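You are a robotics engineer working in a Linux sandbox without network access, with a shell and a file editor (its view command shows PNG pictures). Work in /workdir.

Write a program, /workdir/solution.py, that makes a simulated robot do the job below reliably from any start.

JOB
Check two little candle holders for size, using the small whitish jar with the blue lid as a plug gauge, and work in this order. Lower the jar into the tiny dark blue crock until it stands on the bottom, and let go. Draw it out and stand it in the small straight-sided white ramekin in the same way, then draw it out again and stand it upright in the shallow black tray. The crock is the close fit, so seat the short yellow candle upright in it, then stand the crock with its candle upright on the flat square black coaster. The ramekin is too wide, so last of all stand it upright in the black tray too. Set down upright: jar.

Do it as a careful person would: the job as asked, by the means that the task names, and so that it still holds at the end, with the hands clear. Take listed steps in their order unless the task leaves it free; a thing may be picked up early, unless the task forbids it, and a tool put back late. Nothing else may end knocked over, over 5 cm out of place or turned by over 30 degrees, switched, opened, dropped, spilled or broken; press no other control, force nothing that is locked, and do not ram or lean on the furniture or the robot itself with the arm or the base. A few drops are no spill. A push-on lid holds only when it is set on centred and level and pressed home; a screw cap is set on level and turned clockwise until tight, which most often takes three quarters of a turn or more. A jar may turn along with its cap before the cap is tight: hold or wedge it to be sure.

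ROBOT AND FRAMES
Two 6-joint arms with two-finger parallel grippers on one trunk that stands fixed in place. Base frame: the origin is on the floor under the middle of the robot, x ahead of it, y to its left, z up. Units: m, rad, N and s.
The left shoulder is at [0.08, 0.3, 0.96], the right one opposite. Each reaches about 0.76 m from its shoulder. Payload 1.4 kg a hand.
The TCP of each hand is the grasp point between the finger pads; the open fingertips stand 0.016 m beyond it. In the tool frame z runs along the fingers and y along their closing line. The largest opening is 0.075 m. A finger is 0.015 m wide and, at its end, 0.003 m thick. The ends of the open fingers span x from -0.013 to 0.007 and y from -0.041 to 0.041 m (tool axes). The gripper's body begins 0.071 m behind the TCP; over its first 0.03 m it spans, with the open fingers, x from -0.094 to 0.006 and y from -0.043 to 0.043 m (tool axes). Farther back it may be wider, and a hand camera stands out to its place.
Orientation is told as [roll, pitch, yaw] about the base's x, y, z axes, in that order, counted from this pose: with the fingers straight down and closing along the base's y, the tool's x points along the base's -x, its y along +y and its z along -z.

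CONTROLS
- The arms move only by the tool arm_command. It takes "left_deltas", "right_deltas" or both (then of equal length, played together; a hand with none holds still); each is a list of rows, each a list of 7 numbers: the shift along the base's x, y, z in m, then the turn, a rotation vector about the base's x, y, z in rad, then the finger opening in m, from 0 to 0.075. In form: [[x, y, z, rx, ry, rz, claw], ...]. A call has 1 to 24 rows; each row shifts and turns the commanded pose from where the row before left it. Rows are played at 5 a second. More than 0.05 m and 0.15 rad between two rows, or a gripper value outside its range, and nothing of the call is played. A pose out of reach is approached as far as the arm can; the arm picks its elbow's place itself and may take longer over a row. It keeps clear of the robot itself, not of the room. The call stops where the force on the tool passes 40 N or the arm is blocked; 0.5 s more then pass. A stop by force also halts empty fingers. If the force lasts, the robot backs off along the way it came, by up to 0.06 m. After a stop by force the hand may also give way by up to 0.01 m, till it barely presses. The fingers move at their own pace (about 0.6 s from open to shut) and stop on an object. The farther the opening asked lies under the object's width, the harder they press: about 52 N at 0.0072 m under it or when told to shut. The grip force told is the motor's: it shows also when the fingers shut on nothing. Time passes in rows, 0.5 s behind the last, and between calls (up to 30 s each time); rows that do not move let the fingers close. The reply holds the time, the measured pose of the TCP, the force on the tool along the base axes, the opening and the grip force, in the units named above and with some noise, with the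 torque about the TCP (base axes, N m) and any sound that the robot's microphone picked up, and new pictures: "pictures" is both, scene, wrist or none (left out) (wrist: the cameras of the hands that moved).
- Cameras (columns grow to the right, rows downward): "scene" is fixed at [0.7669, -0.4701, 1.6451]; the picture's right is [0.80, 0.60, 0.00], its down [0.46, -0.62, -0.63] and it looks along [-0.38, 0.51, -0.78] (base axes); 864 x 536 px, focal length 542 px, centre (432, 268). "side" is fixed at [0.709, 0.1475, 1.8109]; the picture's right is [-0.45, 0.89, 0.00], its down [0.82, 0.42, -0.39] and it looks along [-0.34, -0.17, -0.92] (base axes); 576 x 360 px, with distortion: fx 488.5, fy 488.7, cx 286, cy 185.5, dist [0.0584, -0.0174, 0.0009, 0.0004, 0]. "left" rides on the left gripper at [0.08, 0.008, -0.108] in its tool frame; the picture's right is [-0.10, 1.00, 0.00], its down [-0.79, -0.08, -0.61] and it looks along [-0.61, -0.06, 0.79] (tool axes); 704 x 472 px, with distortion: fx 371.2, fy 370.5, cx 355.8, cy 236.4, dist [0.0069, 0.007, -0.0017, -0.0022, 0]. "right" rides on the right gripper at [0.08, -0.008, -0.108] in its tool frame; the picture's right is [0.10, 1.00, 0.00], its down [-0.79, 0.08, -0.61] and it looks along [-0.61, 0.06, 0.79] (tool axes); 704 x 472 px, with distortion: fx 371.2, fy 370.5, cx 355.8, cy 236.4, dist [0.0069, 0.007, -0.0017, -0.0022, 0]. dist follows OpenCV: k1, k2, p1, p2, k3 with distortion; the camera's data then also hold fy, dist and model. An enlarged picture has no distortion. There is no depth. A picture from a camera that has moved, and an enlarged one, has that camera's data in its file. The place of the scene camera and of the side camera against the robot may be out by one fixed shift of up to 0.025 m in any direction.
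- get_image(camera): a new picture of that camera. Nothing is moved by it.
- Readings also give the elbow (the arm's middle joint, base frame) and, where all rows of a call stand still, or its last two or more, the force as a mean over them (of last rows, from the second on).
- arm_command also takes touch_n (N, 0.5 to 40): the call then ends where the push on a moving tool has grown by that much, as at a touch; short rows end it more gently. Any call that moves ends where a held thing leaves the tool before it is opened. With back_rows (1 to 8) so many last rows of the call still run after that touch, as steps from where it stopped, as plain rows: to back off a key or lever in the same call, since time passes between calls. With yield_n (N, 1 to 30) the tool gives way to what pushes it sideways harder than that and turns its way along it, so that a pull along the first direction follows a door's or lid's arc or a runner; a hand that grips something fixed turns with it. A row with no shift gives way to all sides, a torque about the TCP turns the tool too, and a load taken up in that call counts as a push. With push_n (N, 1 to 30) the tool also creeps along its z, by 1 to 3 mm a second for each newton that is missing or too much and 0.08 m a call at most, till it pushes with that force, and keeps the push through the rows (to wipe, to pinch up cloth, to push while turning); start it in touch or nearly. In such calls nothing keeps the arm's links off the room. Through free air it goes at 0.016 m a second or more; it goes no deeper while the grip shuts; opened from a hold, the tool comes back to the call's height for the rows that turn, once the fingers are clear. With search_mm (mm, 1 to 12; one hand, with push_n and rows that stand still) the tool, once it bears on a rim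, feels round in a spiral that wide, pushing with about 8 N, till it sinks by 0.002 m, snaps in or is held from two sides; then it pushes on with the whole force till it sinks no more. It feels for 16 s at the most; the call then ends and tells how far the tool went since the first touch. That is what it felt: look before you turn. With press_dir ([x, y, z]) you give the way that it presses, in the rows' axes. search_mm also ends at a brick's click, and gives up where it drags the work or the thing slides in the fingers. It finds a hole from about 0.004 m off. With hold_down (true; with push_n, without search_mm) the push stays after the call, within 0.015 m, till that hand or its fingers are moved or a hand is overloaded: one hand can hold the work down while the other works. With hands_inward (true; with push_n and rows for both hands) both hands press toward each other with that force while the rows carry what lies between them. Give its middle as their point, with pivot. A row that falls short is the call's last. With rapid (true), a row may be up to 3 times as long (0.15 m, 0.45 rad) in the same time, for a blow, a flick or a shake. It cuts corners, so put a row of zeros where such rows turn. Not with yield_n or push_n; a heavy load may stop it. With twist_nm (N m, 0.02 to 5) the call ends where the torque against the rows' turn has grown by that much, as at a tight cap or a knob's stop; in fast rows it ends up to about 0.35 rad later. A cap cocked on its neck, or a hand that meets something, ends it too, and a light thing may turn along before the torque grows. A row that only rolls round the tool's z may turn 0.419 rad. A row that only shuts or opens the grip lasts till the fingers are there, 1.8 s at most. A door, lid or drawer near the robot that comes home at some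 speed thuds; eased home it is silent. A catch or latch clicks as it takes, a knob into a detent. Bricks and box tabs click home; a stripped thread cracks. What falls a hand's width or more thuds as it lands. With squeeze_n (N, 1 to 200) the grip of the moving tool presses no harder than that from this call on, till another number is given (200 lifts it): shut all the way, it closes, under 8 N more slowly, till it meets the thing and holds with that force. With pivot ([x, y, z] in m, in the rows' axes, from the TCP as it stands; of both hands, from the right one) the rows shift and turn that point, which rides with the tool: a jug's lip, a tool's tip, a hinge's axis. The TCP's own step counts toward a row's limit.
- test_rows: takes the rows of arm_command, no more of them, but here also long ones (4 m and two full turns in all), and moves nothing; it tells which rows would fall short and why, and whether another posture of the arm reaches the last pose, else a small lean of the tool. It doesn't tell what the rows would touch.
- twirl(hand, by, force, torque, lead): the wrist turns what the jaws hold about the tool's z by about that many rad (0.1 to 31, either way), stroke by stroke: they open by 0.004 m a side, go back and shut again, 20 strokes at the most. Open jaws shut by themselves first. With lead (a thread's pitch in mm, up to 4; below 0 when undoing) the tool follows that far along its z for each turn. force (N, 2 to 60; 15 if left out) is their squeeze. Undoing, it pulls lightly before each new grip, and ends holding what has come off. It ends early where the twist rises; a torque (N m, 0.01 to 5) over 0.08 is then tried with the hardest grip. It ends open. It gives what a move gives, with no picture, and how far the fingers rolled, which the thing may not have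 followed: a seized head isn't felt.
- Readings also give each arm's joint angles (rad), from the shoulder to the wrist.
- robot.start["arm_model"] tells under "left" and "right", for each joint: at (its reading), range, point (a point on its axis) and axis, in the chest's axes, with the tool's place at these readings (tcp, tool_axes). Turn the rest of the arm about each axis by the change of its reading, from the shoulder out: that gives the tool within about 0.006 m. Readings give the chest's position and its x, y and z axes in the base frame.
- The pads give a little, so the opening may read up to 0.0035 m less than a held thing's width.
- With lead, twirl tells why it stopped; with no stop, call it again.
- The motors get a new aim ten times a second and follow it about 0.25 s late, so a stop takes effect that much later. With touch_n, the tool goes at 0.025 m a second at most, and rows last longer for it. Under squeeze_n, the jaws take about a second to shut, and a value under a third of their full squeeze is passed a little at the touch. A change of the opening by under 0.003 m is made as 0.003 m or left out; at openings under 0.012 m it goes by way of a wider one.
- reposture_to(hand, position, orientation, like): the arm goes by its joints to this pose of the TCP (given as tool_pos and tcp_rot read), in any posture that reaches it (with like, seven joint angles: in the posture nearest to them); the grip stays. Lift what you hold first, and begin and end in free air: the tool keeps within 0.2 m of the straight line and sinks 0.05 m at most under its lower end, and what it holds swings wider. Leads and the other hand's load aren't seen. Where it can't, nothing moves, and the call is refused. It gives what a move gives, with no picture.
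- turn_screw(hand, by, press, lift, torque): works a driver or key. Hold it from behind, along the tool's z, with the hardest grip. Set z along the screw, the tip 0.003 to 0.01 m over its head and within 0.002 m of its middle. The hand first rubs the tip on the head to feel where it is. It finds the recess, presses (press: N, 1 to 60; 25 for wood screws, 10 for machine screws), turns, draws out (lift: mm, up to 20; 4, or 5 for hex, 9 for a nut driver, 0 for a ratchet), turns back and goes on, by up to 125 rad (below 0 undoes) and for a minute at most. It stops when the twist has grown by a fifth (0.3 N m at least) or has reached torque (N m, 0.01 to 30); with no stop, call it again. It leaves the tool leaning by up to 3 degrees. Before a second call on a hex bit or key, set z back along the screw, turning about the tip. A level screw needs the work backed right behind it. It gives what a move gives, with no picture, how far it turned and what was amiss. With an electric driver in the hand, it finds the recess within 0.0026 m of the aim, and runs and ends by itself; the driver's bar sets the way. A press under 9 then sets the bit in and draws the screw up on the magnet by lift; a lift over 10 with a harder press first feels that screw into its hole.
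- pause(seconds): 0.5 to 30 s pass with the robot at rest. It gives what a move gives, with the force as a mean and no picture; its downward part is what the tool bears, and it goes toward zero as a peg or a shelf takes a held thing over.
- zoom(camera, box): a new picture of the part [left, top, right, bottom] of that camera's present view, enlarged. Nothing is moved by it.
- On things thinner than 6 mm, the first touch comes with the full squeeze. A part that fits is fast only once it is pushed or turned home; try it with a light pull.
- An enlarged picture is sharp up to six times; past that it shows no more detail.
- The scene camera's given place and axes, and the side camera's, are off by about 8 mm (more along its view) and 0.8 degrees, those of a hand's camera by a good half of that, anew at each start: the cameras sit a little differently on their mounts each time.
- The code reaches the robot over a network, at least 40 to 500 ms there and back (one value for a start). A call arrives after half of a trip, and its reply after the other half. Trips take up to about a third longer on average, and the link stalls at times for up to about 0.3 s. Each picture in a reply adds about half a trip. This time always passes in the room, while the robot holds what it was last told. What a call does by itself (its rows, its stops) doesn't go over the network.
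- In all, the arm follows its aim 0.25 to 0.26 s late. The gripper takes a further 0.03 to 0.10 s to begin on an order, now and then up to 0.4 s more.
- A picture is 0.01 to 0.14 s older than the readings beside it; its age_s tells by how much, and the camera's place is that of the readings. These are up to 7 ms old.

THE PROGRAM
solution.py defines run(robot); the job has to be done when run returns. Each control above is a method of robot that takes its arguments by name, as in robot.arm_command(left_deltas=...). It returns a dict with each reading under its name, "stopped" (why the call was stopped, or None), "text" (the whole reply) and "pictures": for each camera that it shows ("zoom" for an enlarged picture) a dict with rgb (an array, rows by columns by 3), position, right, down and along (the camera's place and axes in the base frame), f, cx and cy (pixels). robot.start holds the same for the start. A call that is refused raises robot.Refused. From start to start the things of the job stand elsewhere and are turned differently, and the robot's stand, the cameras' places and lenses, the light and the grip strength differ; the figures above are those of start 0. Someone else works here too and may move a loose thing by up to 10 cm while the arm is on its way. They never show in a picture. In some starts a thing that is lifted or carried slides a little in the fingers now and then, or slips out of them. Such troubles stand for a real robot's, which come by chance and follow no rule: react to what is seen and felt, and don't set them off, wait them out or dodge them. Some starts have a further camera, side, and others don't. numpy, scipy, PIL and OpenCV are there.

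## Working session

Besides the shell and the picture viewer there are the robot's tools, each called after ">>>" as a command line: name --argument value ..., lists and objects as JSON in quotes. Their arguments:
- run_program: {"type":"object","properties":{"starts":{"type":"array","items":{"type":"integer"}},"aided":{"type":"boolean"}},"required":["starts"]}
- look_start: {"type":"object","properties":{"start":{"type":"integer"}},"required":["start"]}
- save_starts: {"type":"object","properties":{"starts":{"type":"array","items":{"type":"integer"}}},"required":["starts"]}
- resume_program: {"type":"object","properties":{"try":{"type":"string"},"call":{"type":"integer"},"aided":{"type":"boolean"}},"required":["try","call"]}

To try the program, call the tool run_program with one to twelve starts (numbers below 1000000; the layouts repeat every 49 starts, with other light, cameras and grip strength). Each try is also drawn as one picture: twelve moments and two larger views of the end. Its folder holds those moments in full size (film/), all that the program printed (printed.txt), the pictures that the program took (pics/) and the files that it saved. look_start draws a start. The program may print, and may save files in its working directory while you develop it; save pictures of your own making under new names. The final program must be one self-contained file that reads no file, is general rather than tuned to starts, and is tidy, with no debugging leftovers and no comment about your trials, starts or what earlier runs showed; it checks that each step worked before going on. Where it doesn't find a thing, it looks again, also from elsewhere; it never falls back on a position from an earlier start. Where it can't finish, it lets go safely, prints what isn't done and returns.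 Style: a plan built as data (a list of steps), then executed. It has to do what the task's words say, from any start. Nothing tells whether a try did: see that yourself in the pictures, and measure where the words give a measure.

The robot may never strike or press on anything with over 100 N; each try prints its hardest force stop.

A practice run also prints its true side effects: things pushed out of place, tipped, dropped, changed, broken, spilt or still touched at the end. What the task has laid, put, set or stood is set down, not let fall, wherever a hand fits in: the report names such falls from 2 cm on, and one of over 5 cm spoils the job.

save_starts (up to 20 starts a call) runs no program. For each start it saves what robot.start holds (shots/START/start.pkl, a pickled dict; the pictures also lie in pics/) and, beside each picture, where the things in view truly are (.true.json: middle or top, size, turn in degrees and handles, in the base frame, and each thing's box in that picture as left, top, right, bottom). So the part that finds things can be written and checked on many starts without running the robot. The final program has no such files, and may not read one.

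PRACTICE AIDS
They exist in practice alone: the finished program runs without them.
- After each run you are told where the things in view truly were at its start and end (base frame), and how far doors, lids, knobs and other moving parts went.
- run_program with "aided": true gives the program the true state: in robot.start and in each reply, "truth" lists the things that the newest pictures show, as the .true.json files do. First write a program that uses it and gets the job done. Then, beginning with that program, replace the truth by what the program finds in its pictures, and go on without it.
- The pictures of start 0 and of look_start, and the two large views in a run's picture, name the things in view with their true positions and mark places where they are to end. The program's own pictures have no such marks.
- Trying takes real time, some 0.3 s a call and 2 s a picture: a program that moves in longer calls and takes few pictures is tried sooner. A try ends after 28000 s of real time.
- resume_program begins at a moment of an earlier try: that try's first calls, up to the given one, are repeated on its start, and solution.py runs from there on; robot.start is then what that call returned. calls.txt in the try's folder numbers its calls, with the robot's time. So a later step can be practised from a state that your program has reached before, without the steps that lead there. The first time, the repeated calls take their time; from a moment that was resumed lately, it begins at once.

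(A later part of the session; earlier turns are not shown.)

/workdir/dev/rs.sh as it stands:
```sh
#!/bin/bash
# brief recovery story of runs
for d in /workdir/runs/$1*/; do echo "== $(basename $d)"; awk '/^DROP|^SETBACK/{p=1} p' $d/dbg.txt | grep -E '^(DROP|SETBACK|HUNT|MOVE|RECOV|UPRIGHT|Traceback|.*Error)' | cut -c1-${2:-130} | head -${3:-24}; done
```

>>> run_program --starts '[50,51,52,53,54,55,56,57,58,59,60,61]' --aided true

```text
start 50: the program ran to its end; ended at 708 s after 315 calls; force stops 0; side effects: none; picture: runs/029_start50/film.png
truly, at the start (base frame, m): miniature jar middle [0.511, -0.046, 0.917], turned 179.0 degrees; blue pot top [0.674, -0.159, 0.886], turned 1.0 degrees; ramekin top [0.623, -0.029, 0.888], turned -147.0 degrees; black drip tray middle [0.488, 0.249, 0.892], turned 71.0 degrees; votive candle middle [0.471, -0.115, 0.905], turned 148.0 degrees; miniature blue crock middle [0.674, -0.159, 0.908], turned 1.0 degrees; slate coaster middle [0.55, -0.266, 0.884], turned 28.0 degrees; ramekin middle [0.623, -0.029, 0.897], turned -147.0 degrees; canning table middle drawer middle [0.606, 0.35, 0.743], slid to 0.0 (shut 0.0, open 0.36); canning table right drawer middle [0.606, -0.243, 0.743], slid to 0.0 (shut 0.0, open 0.36); half-frozen pork cube middle [0.737, 0.403, 0.898], turned 150.0 degrees
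truly, at the end (base frame, m): miniature jar middle [0.626, -0.025, 0.925], turned -144.0 degrees; blue pot top [0.676, -0.159, 0.886], turned 1.0 degrees; ramekin top [0.623, -0.029, 0.888], turned -147.0 degrees; black drip tray middle [0.488, 0.249, 0.892], turned 71.0 degrees; votive candle middle [0.478, -0.113, 0.905], turned 154.0 degrees; miniature blue crock middle [0.676, -0.159, 0.908], turned 1.0 degrees; slate coaster middle [0.55, -0.266, 0.884], turned 28.0 degrees; ramekin middle [0.623, -0.029, 0.897], turned -147.0 degrees; masa dough ball middle [0.762, -0.034, 0.902]; dough plate middle [0.76, -0.035, 0.892], turned -90.0 degrees; canning table right drawer middle [0.606, -0.243, 0.743], slid to 0.0 (shut 0.0, open 0.36); juice glass middle [0.76, -0.35, 0.925], turned -90.0 degrees; citrus press middle [0.88, -0.21, 0.984], turned -90.0 degrees; tortilla press middle [0.861, 0.15, 0.907], turned -90.0 degrees; citrus press lever middle [0.962, -0.21, 1.188], turned to 0.0 degrees (shut 0.0, open 85.0)
truly, parts that move: canning table middle drawer slides from 0 (shut) to 360 (open) mm: 0 at the start, 0 to 0 on the way, 0 at the end; canning table right drawer slides from 0 (shut) to 360 (open) mm: 0 at the start, 0 to 0 on the way, 0 at the end; citrus press lever turns from 0 (shut) to 85 (open) degrees: 0 at the start, 0 to 0 on the way, 0 at the end; tortilla press lever turns from 0 (shut) to 100 (open) degrees: -0 at the start, -0 to -0 on the way, -0 at the end
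Setback: the jar has slipped out of the fingers.
Setback: the jar has slipped out of the fingers.
Setback: the jar has slipped out of the fingers.
Setback: the jar has slipped out of the fingers.
Setback: the right hand was held up.
Setback: the candle is not where it should be.
Setback: the coaster is not where it should be.
Setback: no hand can move the jar.
recovered

start 51: the program ran to its end; ended at 314 s after 193 calls; force stops 0; side effects: none; picture: runs/029_start51/film.png
truly, at the start (base frame, m): miniature jar middle [0.434, -0.019, 0.917], turned 147.0 degrees; blue pot top [0.516, -0.117, 0.886], turned -26.0 degrees; ramekin top [0.585, 0.007, 0.888], turned -67.0 degrees; black drip tray middle [0.577, 0.137, 0.892], turned -179.0 degrees; votive candle middle [0.426, -0.261, 0.905], turned 75.0 degrees; miniature blue crock middle [0.516, -0.117, 0.908], turned -26.0 degrees; slate coaster middle [0.637, -0.198, 0.884], turned 179.0 degrees; ramekin middle [0.585, 0.007, 0.897], turned -67.0 degrees; canning table right drawer middle [0.606, -0.243, 0.743], slid to 0.0 (shut 0.0, open 0.36); canning table middle drawer middle [0.606, 0.35, 0.743], slid to 0.0 (shut 0.0, open 0.36); half-frozen pork cube middle [0.737, 0.403, 0.898], turned 150.0 degrees
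truly, at the end (base frame, m): miniature jar middle [0.518, -0.116, 0.923], turned 25.0 degrees; blue pot top [0.518, -0.116, 0.886], turned -26.0 degrees; ramekin top [0.585, 0.007, 0.888], turned -67.0 degrees; black drip tray middle [0.577, 0.137, 0.892], turned -179.0 degrees; votive candle middle [0.426, -0.261, 0.905], turned 75.0 degrees; miniature blue crock middle [0.518, -0.116, 0.908], turned -26.0 degrees; slate coaster middle [0.637, -0.198, 0.884], turned 179.0 degrees; ramekin middle [0.585, 0.007, 0.897], turned -67.0 degrees; masa dough ball middle [0.762, -0.034, 0.902]; canning table right drawer middle [0.606, -0.243, 0.743], slid to 0.0 (shut 0.0, open 0.36); dough plate middle [0.76, -0.035, 0.892], turned -90.0 degrees; juice glass middle [0.76, -0.35, 0.925], turned -90.0 degrees
truly, parts that move: canning table right drawer slides from 0 (shut) to 360 (open) mm: 0 at the start, 0 to 0 on the way, 0 at the end; canning table middle drawer slides from 0 (shut) to 360 (open) mm: 0 at the start, 0 to 0 on the way, 0 at the end
Setback: the jar has slipped out of the fingers.
Setback: the jar has slipped out of the fingers.
Setback: the jar has slipped out of the fingers.
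recovered

start 52: the program ran to its end; ended at 461 s after 271 calls; force stops 0; side effects: none; picture: runs/029_start52/film.png
truly, at the start (base frame, m): miniature jar middle [0.492, -0.083, 0.917], turned 9.0 degrees; blue pot top [0.621, -0.273, 0.886], turned 147.0 degrees; ramekin top [0.604, 0.132, 0.888], turned 96.0 degrees; black drip tray middle [0.523, 0.319, 0.892], turned -120.0 degrees; votive candle middle [0.568, -0.055, 0.905], turned 82.0 degrees; miniature blue crock middle [0.621, -0.273, 0.908], turned 147.0 degrees; slate coaster middle [0.449, -0.327, 0.884], turned 30.0 degrees; ramekin middle [0.604, 0.132, 0.897], turned 96.0 degrees; canning table middle drawer middle [0.606, 0.35, 0.743], slid to 0.0 (shut 0.0, open 0.36); canning table right drawer middle [0.606, -0.243, 0.743], slid to 0.0 (shut 0.0, open 0.36); half-frozen pork cube middle [0.737, 0.403, 0.898], turned 150.0 degrees
truly, at the end (base frame, m): miniature jar middle [0.605, 0.131, 0.925], turned 48.0 degrees; blue pot top [0.623, -0.275, 0.886], turned 146.0 degrees; ramekin top [0.604, 0.132, 0.888], turned 96.0 degrees; black drip tray middle [0.523, 0.319, 0.892], turned -120.0 degrees; votive candle middle [0.549, -0.05, 0.905], turned 83.0 degrees; miniature blue crock middle [0.623, -0.275, 0.908], turned 146.0 degrees; slate coaster middle [0.449, -0.327, 0.884], turned 30.0 degrees; ramekin middle [0.604, 0.132, 0.897], turned 96.0 degrees; masa dough ball middle [0.762, -0.034, 0.902]; dough plate middle [0.76, -0.035, 0.892], turned -90.0 degrees; half-frozen pork cube middle [0.76, 0.364, 0.898], turned -90.0 degrees; canning table middle drawer middle [0.606, 0.35, 0.743], slid to 0.0 (shut 0.0, open 0.36); half-frozen pork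 cube middle [0.737, 0.403, 0.898], turned 150.0 degrees; pork dish middle [0.76, 0.39, 0.895], turned -90.0 degrees; tortilla press middle [0.861, 0.15, 0.907], turned -90.0 degrees; half-frozen pork cube middle [0.783, 0.403, 0.898], turned 30.0 degrees
truly, parts that move: canning table middle drawer slides from 0 (shut) to 360 (open) mm: 0 at the start, 0 to 0 on the way, 0 at the end; canning table right drawer slides from 0 (shut) to 360 (open) mm: 0 at the start, 0 to 0 on the way, 0 at the end; citrus press lever turns from 0 (shut) to 85 (open) degrees: 0 at the start, 0 to 0 on the way, 0 at the end; tortilla press lever turns from 0 (shut) to 100 (open) degrees: -0 at the start, -0 to -0 on the way, -0 at the end
Setback: the jar has slipped out of the fingers.
Setback: the jar has slipped out of the fingers.
Setback: the jar has slipped out of the fingers.
Setback: the jar has slipped out of the fingers.
Setback: the jar has been moved.
Setback: the jar has slipped out of the fingers.
recovered

start 53: the program ran to its end; ended at 329 s after 207 calls; force stops 0; side effects: none; picture: runs/029_start53/film.png
truly, at the start (base frame, m): miniature jar middle [0.567, 0.043, 0.917], turned 71.0 degrees; blue pot top [0.687, -0.08, 0.886], turned -5.0 degrees; ramekin top [0.661, 0.05, 0.888], turned -41.0 degrees; black drip tray middle [0.567, 0.252, 0.892], turned 52.0 degrees; votive candle middle [0.528, -0.148, 0.905], turned 61.0 degrees; miniature blue crock middle [0.687, -0.08, 0.908], turned -5.0 degrees; slate coaster middle [0.655, -0.34, 0.884], turned 167.0 degrees; ramekin middle [0.661, 0.05, 0.897], turned -41.0 degrees; canning table middle drawer middle [0.656, 0.4, 0.743], slid to 0.0 (shut 0.0, open 0.36);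 canning table right drawer middle [0.656, -0.193, 0.743], slid to 0.0 (shut 0.0, open 0.36); juice glass middle [0.81, -0.3, 0.925], turned -90.0 degrees; half-frozen pork cube middle [0.787, 0.453, 0.898], turned 150.0 degrees; half-frozen pork cube middle [0.81, 0.414, 0.898], turned -90.0 degrees; pork dish middle [0.81, 0.44, 0.895], turned -90.0 degrees
truly, at the end (base frame, m): miniature jar middle [0.588, 0.297, 0.921], turned -124.0 degrees; blue pot top [0.689, -0.08, 0.886], turned -5.0 degrees; ramekin top [0.66, 0.051, 0.888], turned -41.0 degrees; black drip tray middle [0.565, 0.253, 0.892], turned 52.0 degrees; votive candle middle [0.528, -0.148, 0.905], turned 61.0 degrees; miniature blue crock middle [0.689, -0.08, 0.908], turned -5.0 degrees; slate coaster middle [0.655, -0.34, 0.884], turned 167.0 degrees; ramekin middle [0.66, 0.051, 0.897], turned -41.0 degrees; canning table middle drawer middle [0.656, 0.4, 0.743], slid to 0.0 (shut 0.0, open 0.36); half-frozen pork cube middle [0.787, 0.453, 0.898], turned 150.0 degrees; half-frozen pork cube middle [0.81, 0.414, 0.898], turned -90.0 degrees; pork dish middle [0.81, 0.44, 0.895], turned -90.0 degrees; half-frozen pork cube middle [0.833, 0.453, 0.898], turned 30.0 degrees; masa dough ball middle [0.812, 0.016, 0.902]; dough plate middle [0.81, 0.015, 0.892], turned -90.0 degrees; tortilla press middle [0.911, 0.2, 0.907], turned -90.0 degrees
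truly, parts that move: canning table middle drawer slides from 0 (shut) to 360 (open) mm: 0 at the start, 0 to 0 on the way, 0 at the end; canning table right drawer slides from 0 (shut) to 360 (open) mm: 0 at the start, 0 to 0 on the way, 0 at the end; citrus press lever turns from 0 (shut) to 85 (open) degrees: 0 at the start, 0 to 0 on the way, 0 at the end; tortilla press lever turns from 0 (shut) to 100 (open) degrees: -0 at the start, -0 to -0 on the way, -0 at the end
Setback: the jar has slipped out of the fingers.
recovered

start 54: the program ran to its end; ended at 312 s after 184 calls; force stops 0; side effects: none; picture: runs/029_start54/film.png
truly, at the start (base frame, m): miniature jar middle [0.443, -0.083, 0.917], turned -81.0 degrees; blue pot top [0.628, -0.151, 0.886], turned -83.0 degrees; ramekin top [0.545, -0.031, 0.888], turned 45.0 degrees; black drip tray middle [0.583, 0.221, 0.892], turned 89.0 degrees; votive candle middle [0.518, -0.148, 0.905], turned -125.0 degrees; miniature blue crock middle [0.628, -0.151, 0.908], turned -83.0 degrees; slate coaster middle [0.547, -0.282, 0.884], turned 178.0 degrees; ramekin middle [0.545, -0.031, 0.897], turned 45.0 degrees; canning table middle drawer middle [0.606, 0.35, 0.743], slid to 0.0 (shut 0.0, open 0.36); canning table right drawer middle [0.606, -0.243, 0.743], slid to 0.0 (shut 0.0, open 0.36); half-frozen pork cube middle [0.737, 0.403, 0.898], turned 150.0 degrees
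truly, at the end (base frame, m): miniature jar middle [0.632, -0.147, 0.923], turned -14.0 degrees; blue pot top [0.631, -0.147, 0.886], turned -85.0 degrees; ramekin top [0.545, -0.031, 0.888], turned 45.0 degrees; black drip tray middle [0.583, 0.221, 0.892], turned 89.0 degrees; votive candle middle [0.518, -0.148, 0.905], turned -125.0 degrees; miniature blue crock middle [0.631, -0.147, 0.908], turned -85.0 degrees; slate coaster middle [0.547, -0.282, 0.884], turned 178.0 degrees; ramekin middle [0.545, -0.031, 0.897], turned 45.0 degrees; masa dough ball middle [0.762, -0.034, 0.902]; dough plate middle [0.76, -0.035, 0.892], turned -90.0 degrees; canning table right drawer middle [0.606, -0.243, 0.743], slid to 0.0 (shut 0.0, open 0.36); juice glass middle [0.76, -0.35, 0.925], turned -90.0 degrees; citrus press middle [0.88, -0.21, 0.984], turned -90.0 degrees; orange half middle [0.83, -0.49, 0.91], turned -90.0 degrees; citrus press lever middle [0.962, -0.21, 1.188], turned to 0.0 degrees (shut 0.0, open 85.0)
truly, parts that move: canning table middle drawer slides from 0 (shut) to 360 (open) mm: 0 at the start, 0 to 0 on the way, 0 at the end; canning table right drawer slides from 0 (shut) to 360 (open) mm: 0 at the start, 0 to 0 on the way, 0 at the end; citrus press lever turns from 0 (shut) to 85 (open) degrees: 0 at the start, 0 to 0 on the way, 0 at the end
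Setback: the jar has slipped out of the fingers.
Setback: the jar has slipped out of the fingers.
recovered

start 55: the program ran to its end; ended at 540 s after 263 calls; force stops 0; side effects: none; picture: runs/029_start55/film.png
truly, at the start (base frame, m): miniature jar middle [0.479, -0.017, 0.917], turned 38.0 degrees; blue pot top [0.555, -0.149, 0.886], turned -6.0 degrees; ramekin top [0.56, 0.07, 0.888], turned 90.0 degrees; black drip tray middle [0.447, 0.186, 0.892], turned 178.0 degrees; votive candle middle [0.453, -0.158, 0.905], turned -120.0 degrees; miniature blue crock middle [0.555, -0.149, 0.908], turned -6.0 degrees; slate coaster middle [0.52, -0.261, 0.884], turned -136.0 degrees; ramekin middle [0.56, 0.07, 0.897], turned 90.0 degrees; canning table right drawer middle [0.556, -0.193, 0.743], slid to 0.0 (shut 0.0, open 0.36); canning table middle drawer middle [0.556, 0.4, 0.743], slid to 0.0 (shut 0.0, open 0.36); juice glass middle [0.71, -0.3, 0.925], turned -90.0 degrees; half-frozen pork cube middle [0.687, 0.453, 0.898], turned 150.0 degrees; half-frozen pork cube middle [0.71, 0.414, 0.898], turned -90.0 degrees
truly, at the end (base frame, m): miniature jar middle [0.402, 0.067, 0.901], turned -180.0 degrees; blue pot top [0.556, -0.15, 0.886], turned -4.0 degrees; ramekin top [0.56, 0.07, 0.888], turned 90.0 degrees; black drip tray middle [0.437, 0.178, 0.892], turned -177.0 degrees; votive candle middle [0.458, -0.166, 0.9], turned -68.0 degrees; miniature blue crock middle [0.556, -0.15, 0.908], turned -4.0 degrees; slate coaster middle [0.52, -0.261, 0.884], turned -136.0 degrees; ramekin middle [0.56, 0.07, 0.897], turned 90.0 degrees
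truly, parts that move: canning table right drawer slides from 0 (shut) to 360 (open) mm: 0 at the start, 0 to 0 on the way, 0 at the end; canning table middle drawer slides from 0 (shut) to 360 (open) mm: 0 at the start, 0 to 0 on the way, 0 at the end
Setback: the jar has slipped out of the fingers.
Setback: the jar has slipped out of the fingers.
Setback: the jar has slipped out of the fingers.
Setback: the jar has slipped out of the fingers.
Setback: the jar is not where it should be.
Setback: the candle is not where it should be.
Setback: the right hand was held up.
Setback: no hand can move the jar.
Setback: the left hand was held up.
Not done: standing the jar in or on the crock.
Not done: standing the jar in or on the ramekin.
Not done: standing the jar in or on the tray.
Not done: standing the candle in or on the crock.
Not done: standing the crock in or on the coaster.
Not done: standing the ramekin in or on the tray.

start 56: the program ran to its end; ended at 594 s after 202 calls; force stops 0; side effects: miniature jar was dropped, not set down; miniature jar was let fall 6 cm into its place; picture: runs/029_start56/film.png
truly, at the start (base frame, m): miniature jar middle [0.508, -0.015, 0.917], turned 158.0 degrees; blue pot top [0.597, -0.039, 0.886], turned -142.0 degrees; ramekin top [0.61, 0.1, 0.888], turned -108.0 degrees; black drip tray middle [0.54, 0.349, 0.892], turned -9.0 degrees; votive candle middle [0.476, -0.151, 0.905], turned 80.0 degrees; miniature blue crock middle [0.597, -0.039, 0.908], turned -142.0 degrees; slate coaster middle [0.576, -0.344, 0.884], turned -38.0 degrees; ramekin middle [0.61, 0.1, 0.897], turned -108.0 degrees; canning table middle drawer middle [0.606, 0.4, 0.743], slid to 0.0 (shut 0.0, open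 0.36); canning table right drawer middle [0.606, -0.193, 0.743], slid to 0.0 (shut 0.0, open 0.36)
truly, at the end (base frame, m): miniature jar middle [0.487, 0.048, 0.917], turned -30.0 degrees; blue pot top [0.6, -0.036, 0.886], turned -140.0 degrees; ramekin top [0.466, 0.233, 0.888], turned -74.0 degrees; black drip tray middle [0.54, 0.349, 0.892], turned -9.0 degrees; votive candle middle [0.476, -0.151, 0.905], turned 80.0 degrees; miniature blue crock middle [0.6, -0.036, 0.908], turned -140.0 degrees; slate coaster middle [0.576, -0.344, 0.884], turned -38.0 degrees; ramekin middle [0.466, 0.233, 0.897], turned -74.0 degrees
truly, parts that move: canning table middle drawer slides from 0 (shut) to 360 (open) mm: 0 at the start, 0 to 0 on the way, 0 at the end; canning table right drawer slides from 0 (shut) to 360 (open) mm: 0 at the start, 0 to 0 on the way, 0 at the end; citrus press lever turns from 0 (shut) to 85 (open) degrees: 0 at the start, 0 to 0 on the way, 0 at the end
Setback: the jar has slipped out of the fingers.
Setback: no hand can move the jar.
Setback: the ramekin is not where it should be.
Setback: the ramekin is not where it should be.
Setback: no hand can move the jar.
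Setback: no hand can move the jar.
Setback: no hand can move the jar.
Setback: no hand can move the jar.
Setback: no hand can move the jar.
Not done: standing the jar in or on the ramekin.
Not done: standing the jar in or on the tray.
Not done: standing the candle in or on the crock.
Not done: standing the crock in or on the coaster.
Not done: standing the ramekin in or on the tray.

start 57: the program ran to its end; ended at 301 s after 155 calls; force stops 0; side effects: none; picture: runs/029_start57/film.png
truly, at the start (base frame, m): miniature jar middle [0.501, 0.039, 0.917], turned 24.0 degrees; blue pot top [0.702, -0.154, 0.886], turned -85.0 degrees; ramekin top [0.642, 0.108, 0.888], turned 63.0 degrees; black drip tray middle [0.56, 0.295, 0.892], turned -41.0 degrees; votive candle middle [0.585, -0.044, 0.905], turned -97.0 degrees; miniature blue crock middle [0.702, -0.154, 0.908], turned -85.0 degrees; slate coaster middle [0.665, -0.301, 0.884], turned -33.0 degrees; ramekin middle [0.642, 0.108, 0.897], turned 63.0 degrees; canning table middle drawer middle [0.656, 0.45, 0.743], slid to 0.0 (shut 0.0, open 0.36); canning table right drawer middle [0.656, -0.143, 0.743], slid to 0.0 (shut 0.0, open 0.36); juice glass middle [0.81, -0.25, 0.925], turned -90.0 degrees; half-frozen pork cube middle [0.787, 0.503, 0.898], turned 150.0 degrees; half-frozen pork cube middle [0.81, 0.464, 0.898], turned -90.0 degrees
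truly, at the end (base frame, m): miniature jar middle [0.708, -0.153, 0.923], turned -134.0 degrees; blue pot top [0.708, -0.153, 0.886], turned -85.0 degrees; ramekin top [0.642, 0.108, 0.888], turned 63.0 degrees; black drip tray middle [0.56, 0.295, 0.892], turned -41.0 degrees; votive candle middle [0.585, -0.044, 0.905], turned -97.0 degrees; miniature blue crock middle [0.708, -0.153, 0.908], turned -85.0 degrees; slate coaster middle [0.665, -0.301, 0.884], turned -33.0 degrees; ramekin middle [0.642, 0.108, 0.897], turned 63.0 degrees; juice glass middle [0.81, -0.25, 0.925], turned -90.0 degrees; canning table right drawer middle [0.656, -0.143, 0.743], slid to 0.0 (shut 0.0, open 0.36); masa dough ball middle [0.812, 0.066, 0.902]; dough plate middle [0.81, 0.065, 0.892], turned -90.0 degrees; citrus press middle [0.93, -0.11, 0.984], turned -90.0 degrees; orange half middle [0.88, -0.39, 0.91], turned -90.0 degrees; orange half middle [0.952, -0.39, 0.91], turned -90.0 degrees; fruit board middle [0.95, -0.39, 0.887], turned 0.0 degrees
truly, parts that move: canning table middle drawer slides from 0 (shut) to 360 (open) mm: 0 at the start, 0 to 0 on the way, 0 at the end; canning table right drawer slides from 0 (shut) to 360 (open) mm: 0 at the start, 0 to 0 on the way, 0 at the end
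Setback: the jar has slipped out of the fingers.
Setback: the jar has been moved.
recovered

start 58: the program ran to its end; ended at 254 s after 152 calls; force stops 0; side effects: none; picture: runs/029_start58/film.png
truly, at the start (base frame, m): miniature jar middle [0.383, 0.156, 0.917], turned 64.0 degrees; blue pot top [0.528, -0.039, 0.886], turned 75.0 degrees; ramekin top [0.528, 0.108, 0.888], turned 169.0 degrees; black drip tray middle [0.493, 0.335, 0.892], turned -70.0 degrees; votive candle middle [0.451, -0.003, 0.905], turned 53.0 degrees; miniature blue crock middle [0.528, -0.039, 0.908], turned 75.0 degrees; slate coaster middle [0.434, -0.234, 0.884], turned -90.0 degrees; ramekin middle [0.528, 0.108, 0.897], turned 169.0 degrees; canning table right drawer middle [0.556, -0.143, 0.743], slid to 0.0 (shut 0.0, open 0.36); canning table middle drawer middle [0.556, 0.45, 0.743], slid to 0.0 (shut 0.0, open 0.36); juice glass middle [0.71, -0.25, 0.925], turned -90.0 degrees; half-frozen pork cube middle [0.687, 0.503, 0.898], turned 150.0 degrees; half-frozen pork cube middle [0.71, 0.464, 0.898], turned -90.0 degrees; pork dish middle [0.71, 0.49, 0.895], turned -90.0 degrees
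truly, at the end (base frame, m): miniature jar middle [0.532, -0.037, 0.923], turned -160.0 degrees; blue pot top [0.532, -0.038, 0.886], turned 77.0 degrees; ramekin top [0.531, 0.108, 0.888], turned 166.0 degrees; black drip tray middle [0.491, 0.337, 0.892], turned -71.0 degrees; votive candle middle [0.451, -0.003, 0.905], turned 53.0 degrees; miniature blue crock middle [0.532, -0.038, 0.908], turned 77.0 degrees; slate coaster middle [0.434, -0.234, 0.884], turned -90.0 degrees; ramekin middle [0.531, 0.108, 0.897], turned 166.0 degrees; canning table right drawer middle [0.556, -0.143, 0.743], slid to 0.0 (shut 0.0, open 0.36); masa dough ball middle [0.712, 0.066, 0.902]; dough plate middle [0.71, 0.065, 0.892], turned -90.0 degrees; juice glass middle [0.71, -0.25, 0.925], turned -90.0 degrees; citrus press middle [0.83, -0.11, 0.984], turned -90.0 degrees
truly, parts that move: canning table right drawer slides from 0 (shut) to 360 (open) mm: 0 at the start, 0 to 0 on the way, 0 at the end; canning table middle drawer slides from 0 (shut) to 360 (open) mm: 0 at the start, 0 to 0 on the way, 0 at the end; citrus press lever turns from 0 (shut) to 85 (open) degrees: 0 at the start, 0 to 0 on the way, 0 at the end
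Setback: the jar has slipped out of the fingers.
Setback: the jar has slipped out of the fingers.
recovered

start 59: the program ran to its end; ended at 402 s after 249 calls; force stops 0; side effects: none; picture: runs/029_start59/film.png
truly, at the start (base frame, m): miniature jar middle [0.421, -0.041, 0.917], turned -169.0 degrees; blue pot top [0.611, -0.065, 0.886], turned 81.0 degrees; ramekin top [0.619, 0.089, 0.888], turned 117.0 degrees; black drip tray middle [0.489, 0.303, 0.892], turned -147.0 degrees; votive candle middle [0.528, 0.069, 0.905], turned -37.0 degrees; miniature blue crock middle [0.611, -0.065, 0.908], turned 81.0 degrees; slate coaster middle [0.48, -0.279, 0.884], turned 139.0 degrees; ramekin middle [0.619, 0.089, 0.897], turned 117.0 degrees; canning table middle drawer middle [0.606, 0.45, 0.743], slid to 0.0 (shut 0.0, open 0.36); canning table right drawer middle [0.606, -0.143, 0.743], slid to 0.0 (shut 0.0, open 0.36)
truly, at the end (base frame, m): miniature jar middle [0.623, 0.086, 0.925], turned -17.0 degrees; blue pot top [0.615, -0.061, 0.886], turned 79.0 degrees; ramekin top [0.619, 0.089, 0.888], turned 117.0 degrees; black drip tray middle [0.489, 0.303, 0.892], turned -147.0 degrees; votive candle middle [0.444, 0.119, 0.905], turned -37.0 degrees; miniature blue crock middle [0.615, -0.061, 0.908], turned 79.0 degrees; slate coaster middle [0.48, -0.279, 0.884], turned 139.0 degrees; ramekin middle [0.619, 0.089, 0.897], turned 117.0 degrees; masa dough ball middle [0.762, 0.066, 0.902]; dough plate middle [0.76, 0.065, 0.892], turned -90.0 degrees; tortilla press middle [0.861, 0.25, 0.907], turned -90.0 degrees; citrus press middle [0.88, -0.11, 0.984], turned -90.0 degrees; juice glass middle [0.76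, -0.25, 0.925], turned -90.0 degrees; half-frozen pork cube middle [0.76, 0.464, 0.898], turned -90.0 degrees; pork dish middle [0.76, 0.49, 0.895], turned -90.0 degrees; half-frozen pork cube middle [0.737, 0.503, 0.898], turned 150.0 degrees
truly, parts that move: canning table middle drawer slides from 0 (shut) to 360 (open) mm: 0 at the start, 0 to 0 on the way, 0 at the end; canning table right drawer slides from 0 (shut) to 360 (open) mm: 0 at the start, 0 to 0 on the way, 0 at the end; citrus press lever turns from 0 (shut) to 85 (open) degrees: 0 at the start, 0 to 0 on the way, 0 at the end; tortilla press lever turns from 0 (shut) to 100 (open) degrees: -0 at the start, -0 to -0 on the way, -0 at the end
Setback: the jar has slipped out of the fingers.
Setback: the candle is not where it should be.
Setback: the jar does not go down.
recovered

start 60: the program ran to its end; ended at 323 s after 174 calls; force stops 0; side effects: none; picture: runs/029_start60/film.png
truly, at the start (base frame, m): miniature jar middle [0.545, -0.08, 0.917], turned 47.0 degrees; blue pot top [0.644, -0.126, 0.886], turned 25.0 degrees; ramekin top [0.581, 0.039, 0.888], turned -161.0 degrees; black drip tray middle [0.563, 0.339, 0.892], turned -97.0 degrees; votive candle middle [0.435, -0.059, 0.905], turned -82.0 degrees; miniature blue crock middle [0.644, -0.126, 0.908], turned 25.0 degrees; slate coaster middle [0.535, -0.277, 0.884], turned 59.0 degrees; ramekin middle [0.581, 0.039, 0.897], turned -161.0 degrees; canning table middle drawer middle [0.606, 0.4, 0.743], slid to 0.0 (shut 0.0, open 0.36); canning table right drawer middle [0.606, -0.193, 0.743], slid to 0.0 (shut 0.0, open 0.36)
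truly, at the end (base frame, m): miniature jar middle [0.645, -0.127, 0.923], turned 21.0 degrees; blue pot top [0.645, -0.128, 0.886], turned 25.0 degrees; ramekin top [0.581, 0.039, 0.888], turned -161.0 degrees; black drip tray middle [0.563, 0.339, 0.892], turned -97.0 degrees; votive candle middle [0.435, -0.059, 0.905], turned -82.0 degrees; miniature blue crock middle [0.645, -0.128, 0.908], turned 25.0 degrees; slate coaster middle [0.535, -0.277, 0.884], turned 59.0 degrees; ramekin middle [0.581, 0.039, 0.897], turned -161.0 degrees; juice glass middle [0.76, -0.3, 0.925], turned -90.0 degrees; masa dough ball middle [0.762, 0.016, 0.902]; dough plate middle [0.76, 0.015, 0.892], turned -90.0 degrees; canning table right drawer middle [0.606, -0.193, 0.743], slid to 0.0 (shut 0.0, open 0.36); citrus press middle [0.88, -0.16, 0.984], turned -90.0 degrees; orange half middle [0.83, -0.44, 0.91], turned -90.0 degrees; citrus press lever middle [0.962, -0.16, 1.188], turned to 0.0 degrees (shut 0.0, open 85.0); orange half middle [0.902, -0.44, 0.91], turned -90.0 degrees
truly, parts that move: canning table middle drawer slides from 0 (shut) to 360 (open) mm: 0 at the start, 0 to 0 on the way, 0 at the end; canning table right drawer slides from 0 (shut) to 360 (open) mm: 0 at the start, 0 to 0 on the way, 0 at the end; citrus press lever turns from 0 (shut) to 85 (open) degrees: 0 at the start, 0 to 0 on the way, 0 at the end
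Setback: the jar has slipped out of the fingers.
recovered

start 61: the program ran to its end; ended at 422 s after 205 calls; force stops 0; side effects: none; picture: runs/029_start61/film.png
truly, at the start (base frame, m): miniature jar middle [0.499, -0.049, 0.917], turned -50.0 degrees; blue pot top [0.681, -0.127, 0.886], turned 116.0 degrees; ramekin top [0.596, 0.031, 0.888], turned -25.0 degrees; black drip tray middle [0.511, 0.364, 0.892], turned -169.0 degrees; votive candle middle [0.537, -0.213, 0.905], turned 91.0 degrees; miniature blue crock middle [0.681, -0.127, 0.908], turned 116.0 degrees; slate coaster middle [0.649, -0.261, 0.884], turned 69.0 degrees; ramekin middle [0.596, 0.031, 0.897], turned -25.0 degrees; canning table middle drawer middle [0.606, 0.4, 0.743], slid to 0.0 (shut 0.0, open 0.36); canning table right drawer middle [0.606, -0.193, 0.743], slid to 0.0 (shut 0.0, open 0.36)
truly, at the end (base frame, m): miniature jar middle [0.554, -0.074, 0.923], turned -93.0 degrees; blue pot top [0.553, -0.075, 0.886], turned 137.0 degrees; ramekin top [0.596, 0.031, 0.888], turned -25.0 degrees; black drip tray middle [0.511, 0.364, 0.892], turned -169.0 degrees; votive candle middle [0.537, -0.213, 0.905], turned 91.0 degrees; miniature blue crock middle [0.553, -0.075, 0.908], turned 137.0 degrees; slate coaster middle [0.648, -0.262, 0.884], turned 71.0 degrees; ramekin middle [0.596, 0.031, 0.897], turned -25.0 degrees; canning table right drawer middle [0.606, -0.193, 0.743], slid to 0.0 (shut 0.0, open 0.36); masa dough ball middle [0.762, 0.016, 0.902]; dough plate middle [0.76, 0.015, 0.892], turned -90.0 degrees; juice glass middle [0.76, -0.3, 0.925], turned -90.0 degrees; citrus press middle [0.88, -0.16, 0.984], turned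 -90.0 degrees
truly, parts that move: canning table middle drawer slides from 0 (shut) to 360 (open) mm: 0 at the start, 0 to 0 on the way, 0 at the end; canning table right drawer slides from 0 (shut) to 360 (open) mm: 0 at the start, 0 to 0 on the way, 0 at the end; citrus press lever turns from 0 (shut) to 85 (open) degrees: 0 at the start, 0 to 0 on the way, 0 at the end
Setback: the jar has slipped out of the fingers.
recovered
```

```bash
cd /workdir && for s in 50 55 56; do dev/rs.sh 029_start$s 120 60 | grep -v UPRIGHT | awk '/true .* (9[0-9]|[1-8][0-9]|1[0-9][0-9])$/{p=1} p||/^==/'; done
```

```text
== 029_start50
HUNT c177 jar 0.90 [550 -141 902] [-0.18 -0.98 0.03] true [548 -135 901] 90
MOVE right jar > None [525 -175 880] tilt -50 effort 4.4 
SETBACK c208 the right hand was held up
SETBACK c226 the candle is not where it should be
HUNT c228 candle 0.36 [480 -120 904] [0.19 -0.96 0.19] true [478 -113 905] 0
HUNT c232 candle 0.51 [477 -95 912] [-0.12 0.69 0.72] true [478 -113 905] 0
SETBACK c246 the coaster is not where it should be
HUNT c248 candle 0.16 [479 -76 912] [-0.23 0.55 0.80] true [478 -113 905] 0
HUNT c252 candle 0.16 [477 -55 910] [-0.15 -0.84 -0.52] true [478 -113 905] 0
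HUNT c256 candle 0.17 [472 -76 912] [0.00 0.64 0.77] true [478 -113 905] 0
HUNT c260 candle 0.00 true [478 -113 905] 0
HUNT c263 candle 0.36 [575 -231 906] [-0.02 -0.07 1.00] true [478 -113 905] 0
SETBACK c265 no hand can move the jar
HUNT c274 candle 0.86 [480 -119 905] [-0.00 0.01 1.00] true [478 -113 905] 0
HUNT c275 jar 0.90 [541 -176 917] [-0.00 -0.00 1.00] true [540 -168 917] 0
MOVE right jar > ramekin [0 0 0] tilt 55 effort 4.5 
RECOVERED
== 029_start55
HUNT c132 jar 0.70 [515 -101 921] [0.36 -0.45 0.82] true [507 -112 920] 37
MOVE right jar > None [500 -75 880] tilt 50 effort 2.1 
SETBACK c159 the jar is not where it should be
SETBACK c178 the candle is not where it should be
HUNT c180 candle 0.97 [464 -154 900] [-0.93 -0.37 -0.01] true [458 -166 900] 90
MOVE right jar > None [425 25 880] tilt 48 effort 0.0 
SETBACK c187 the right hand was held up
HUNT c190 candle 0.98 [464 -154 900] [-0.93 -0.37 -0.00] true [458 -166 900] 90
SETBACK c190 no hand can move the jar
HUNT c197 candle 0.98 [464 -154 900] [-0.93 -0.37 -0.01] true [458 -166 900] 90
HUNT c198 jar 0.97 [411 -44 902] [0.81 0.59 0.02] true [404 -56 901] 90
MOVE left jar > None [400 75 880] tilt 110 effort 19.4 LYING
MOVE right jar > None [400 75 880] tilt 130 effort 17.8 LYING
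MOVE left jar > None [400 50 880] tilt 50 effort 5.6 
SETBACK c261 the left hand was held up
== 029_start56
HUNT c110 jar 0.50 [758 46 910] [-0.30 -0.89 -0.35] true [487 48 917] 180
HUNT c115 jar 0.50 [758 46 910] [-0.30 -0.89 -0.35] true [487 48 917] 180
HUNT c120 jar 0.54 [758 47 914] [-0.30 -0.83 -0.46] true [487 48 917] 180
HUNT c126 jar 0.46 [759 46 911] [-0.38 -0.85 -0.38] true [487 48 917] 180
HUNT c129 jar 0.49 [759 46 911] [-0.33 -0.87 -0.35] true [487 48 917] 180
SETBACK c129 no hand can move the jar
HUNT c134 jar 0.49 [758 46 910] [-0.30 -0.89 -0.35] true [487 48 917] 180
HUNT c139 jar 0.47 [759 46 911] [-0.38 -0.84 -0.38] true [487 48 917] 180
HUNT c144 jar 0.52 [758 47 914] [-0.30 -0.83 -0.46] true [487 48 917] 180
HUNT c149 jar 0.54 [758 47 914] [-0.30 -0.83 -0.46] true [487 48 917] 180
HUNT c152 jar 0.47 [750 33 914] [-0.02 -0.87 -0.49] true [487 48 917] 180
MOVE left ramekin > None [550 75 880] tilt 40 effort 1.2 
HUNT c156 jar 0.52 [758 47 914] [-0.30 -0.83 -0.46] true [487 48 917] 180
HUNT c173 jar 0.52 [758 47 914] [-0.30 -0.84 -0.46] true [487 48 917] 180
SETBACK c174 the ramekin is not where it should be
HUNT c178 jar 0.60 [753 48 917] [0.07 -0.80 -0.60] true [487 48 917] 180
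MOVE left ramekin > None [525 225 880] tilt 34 effort 0.0 
SETBACK c181 the ramekin is not where it should be
HUNT c188 ramekin 0.99 [458 251 899] [-0.00 0.01 1.00] true [466 233 897] 0
HUNT c189 jar 0.80 [752 47 918] [0.11 -0.75 -0.66] true [487 48 917] 180
SETBACK c189 no hand can move the jar
HUNT c191 ramekin 0.99 [458 251 899] [-0.00 0.01 1.00] true [466 233 897] 0
HUNT c193 jar 0.82 [752 47 918] [0.10 -0.75 -0.65] true [487 48 917] 180
SETBACK c193 no hand can move the jar
HUNT c195 ramekin 0.99 [458 251 899] [-0.00 0.01 1.00] true [466 233 897] 0
HUNT c196 jar 0.83 [751 48 919] [0.10 -0.73 -0.68] true [487 48 917] 180
SETBACK c196 no hand can move the jar
HUNT c198 ramekin 0.99 [458 251 899] [-0.00 0.01 1.00] true [466 233 897] 0
HUNT c199 jar 0.87 [751 47 919] [0.08 -0.72 -0.69] true [487 48 917] 180
SETBACK c199 no hand can move the jar
HUNT c201 ramekin 0.99 [458 251 899] [-0.00 0.01 1.00] true [466 233 897] 0
HUNT c202 jar 0.87 [751 48 919] [0.09 -0.72 -0.69] true [487 48 917] 180
SETBACK c202 no hand can move the jar
```

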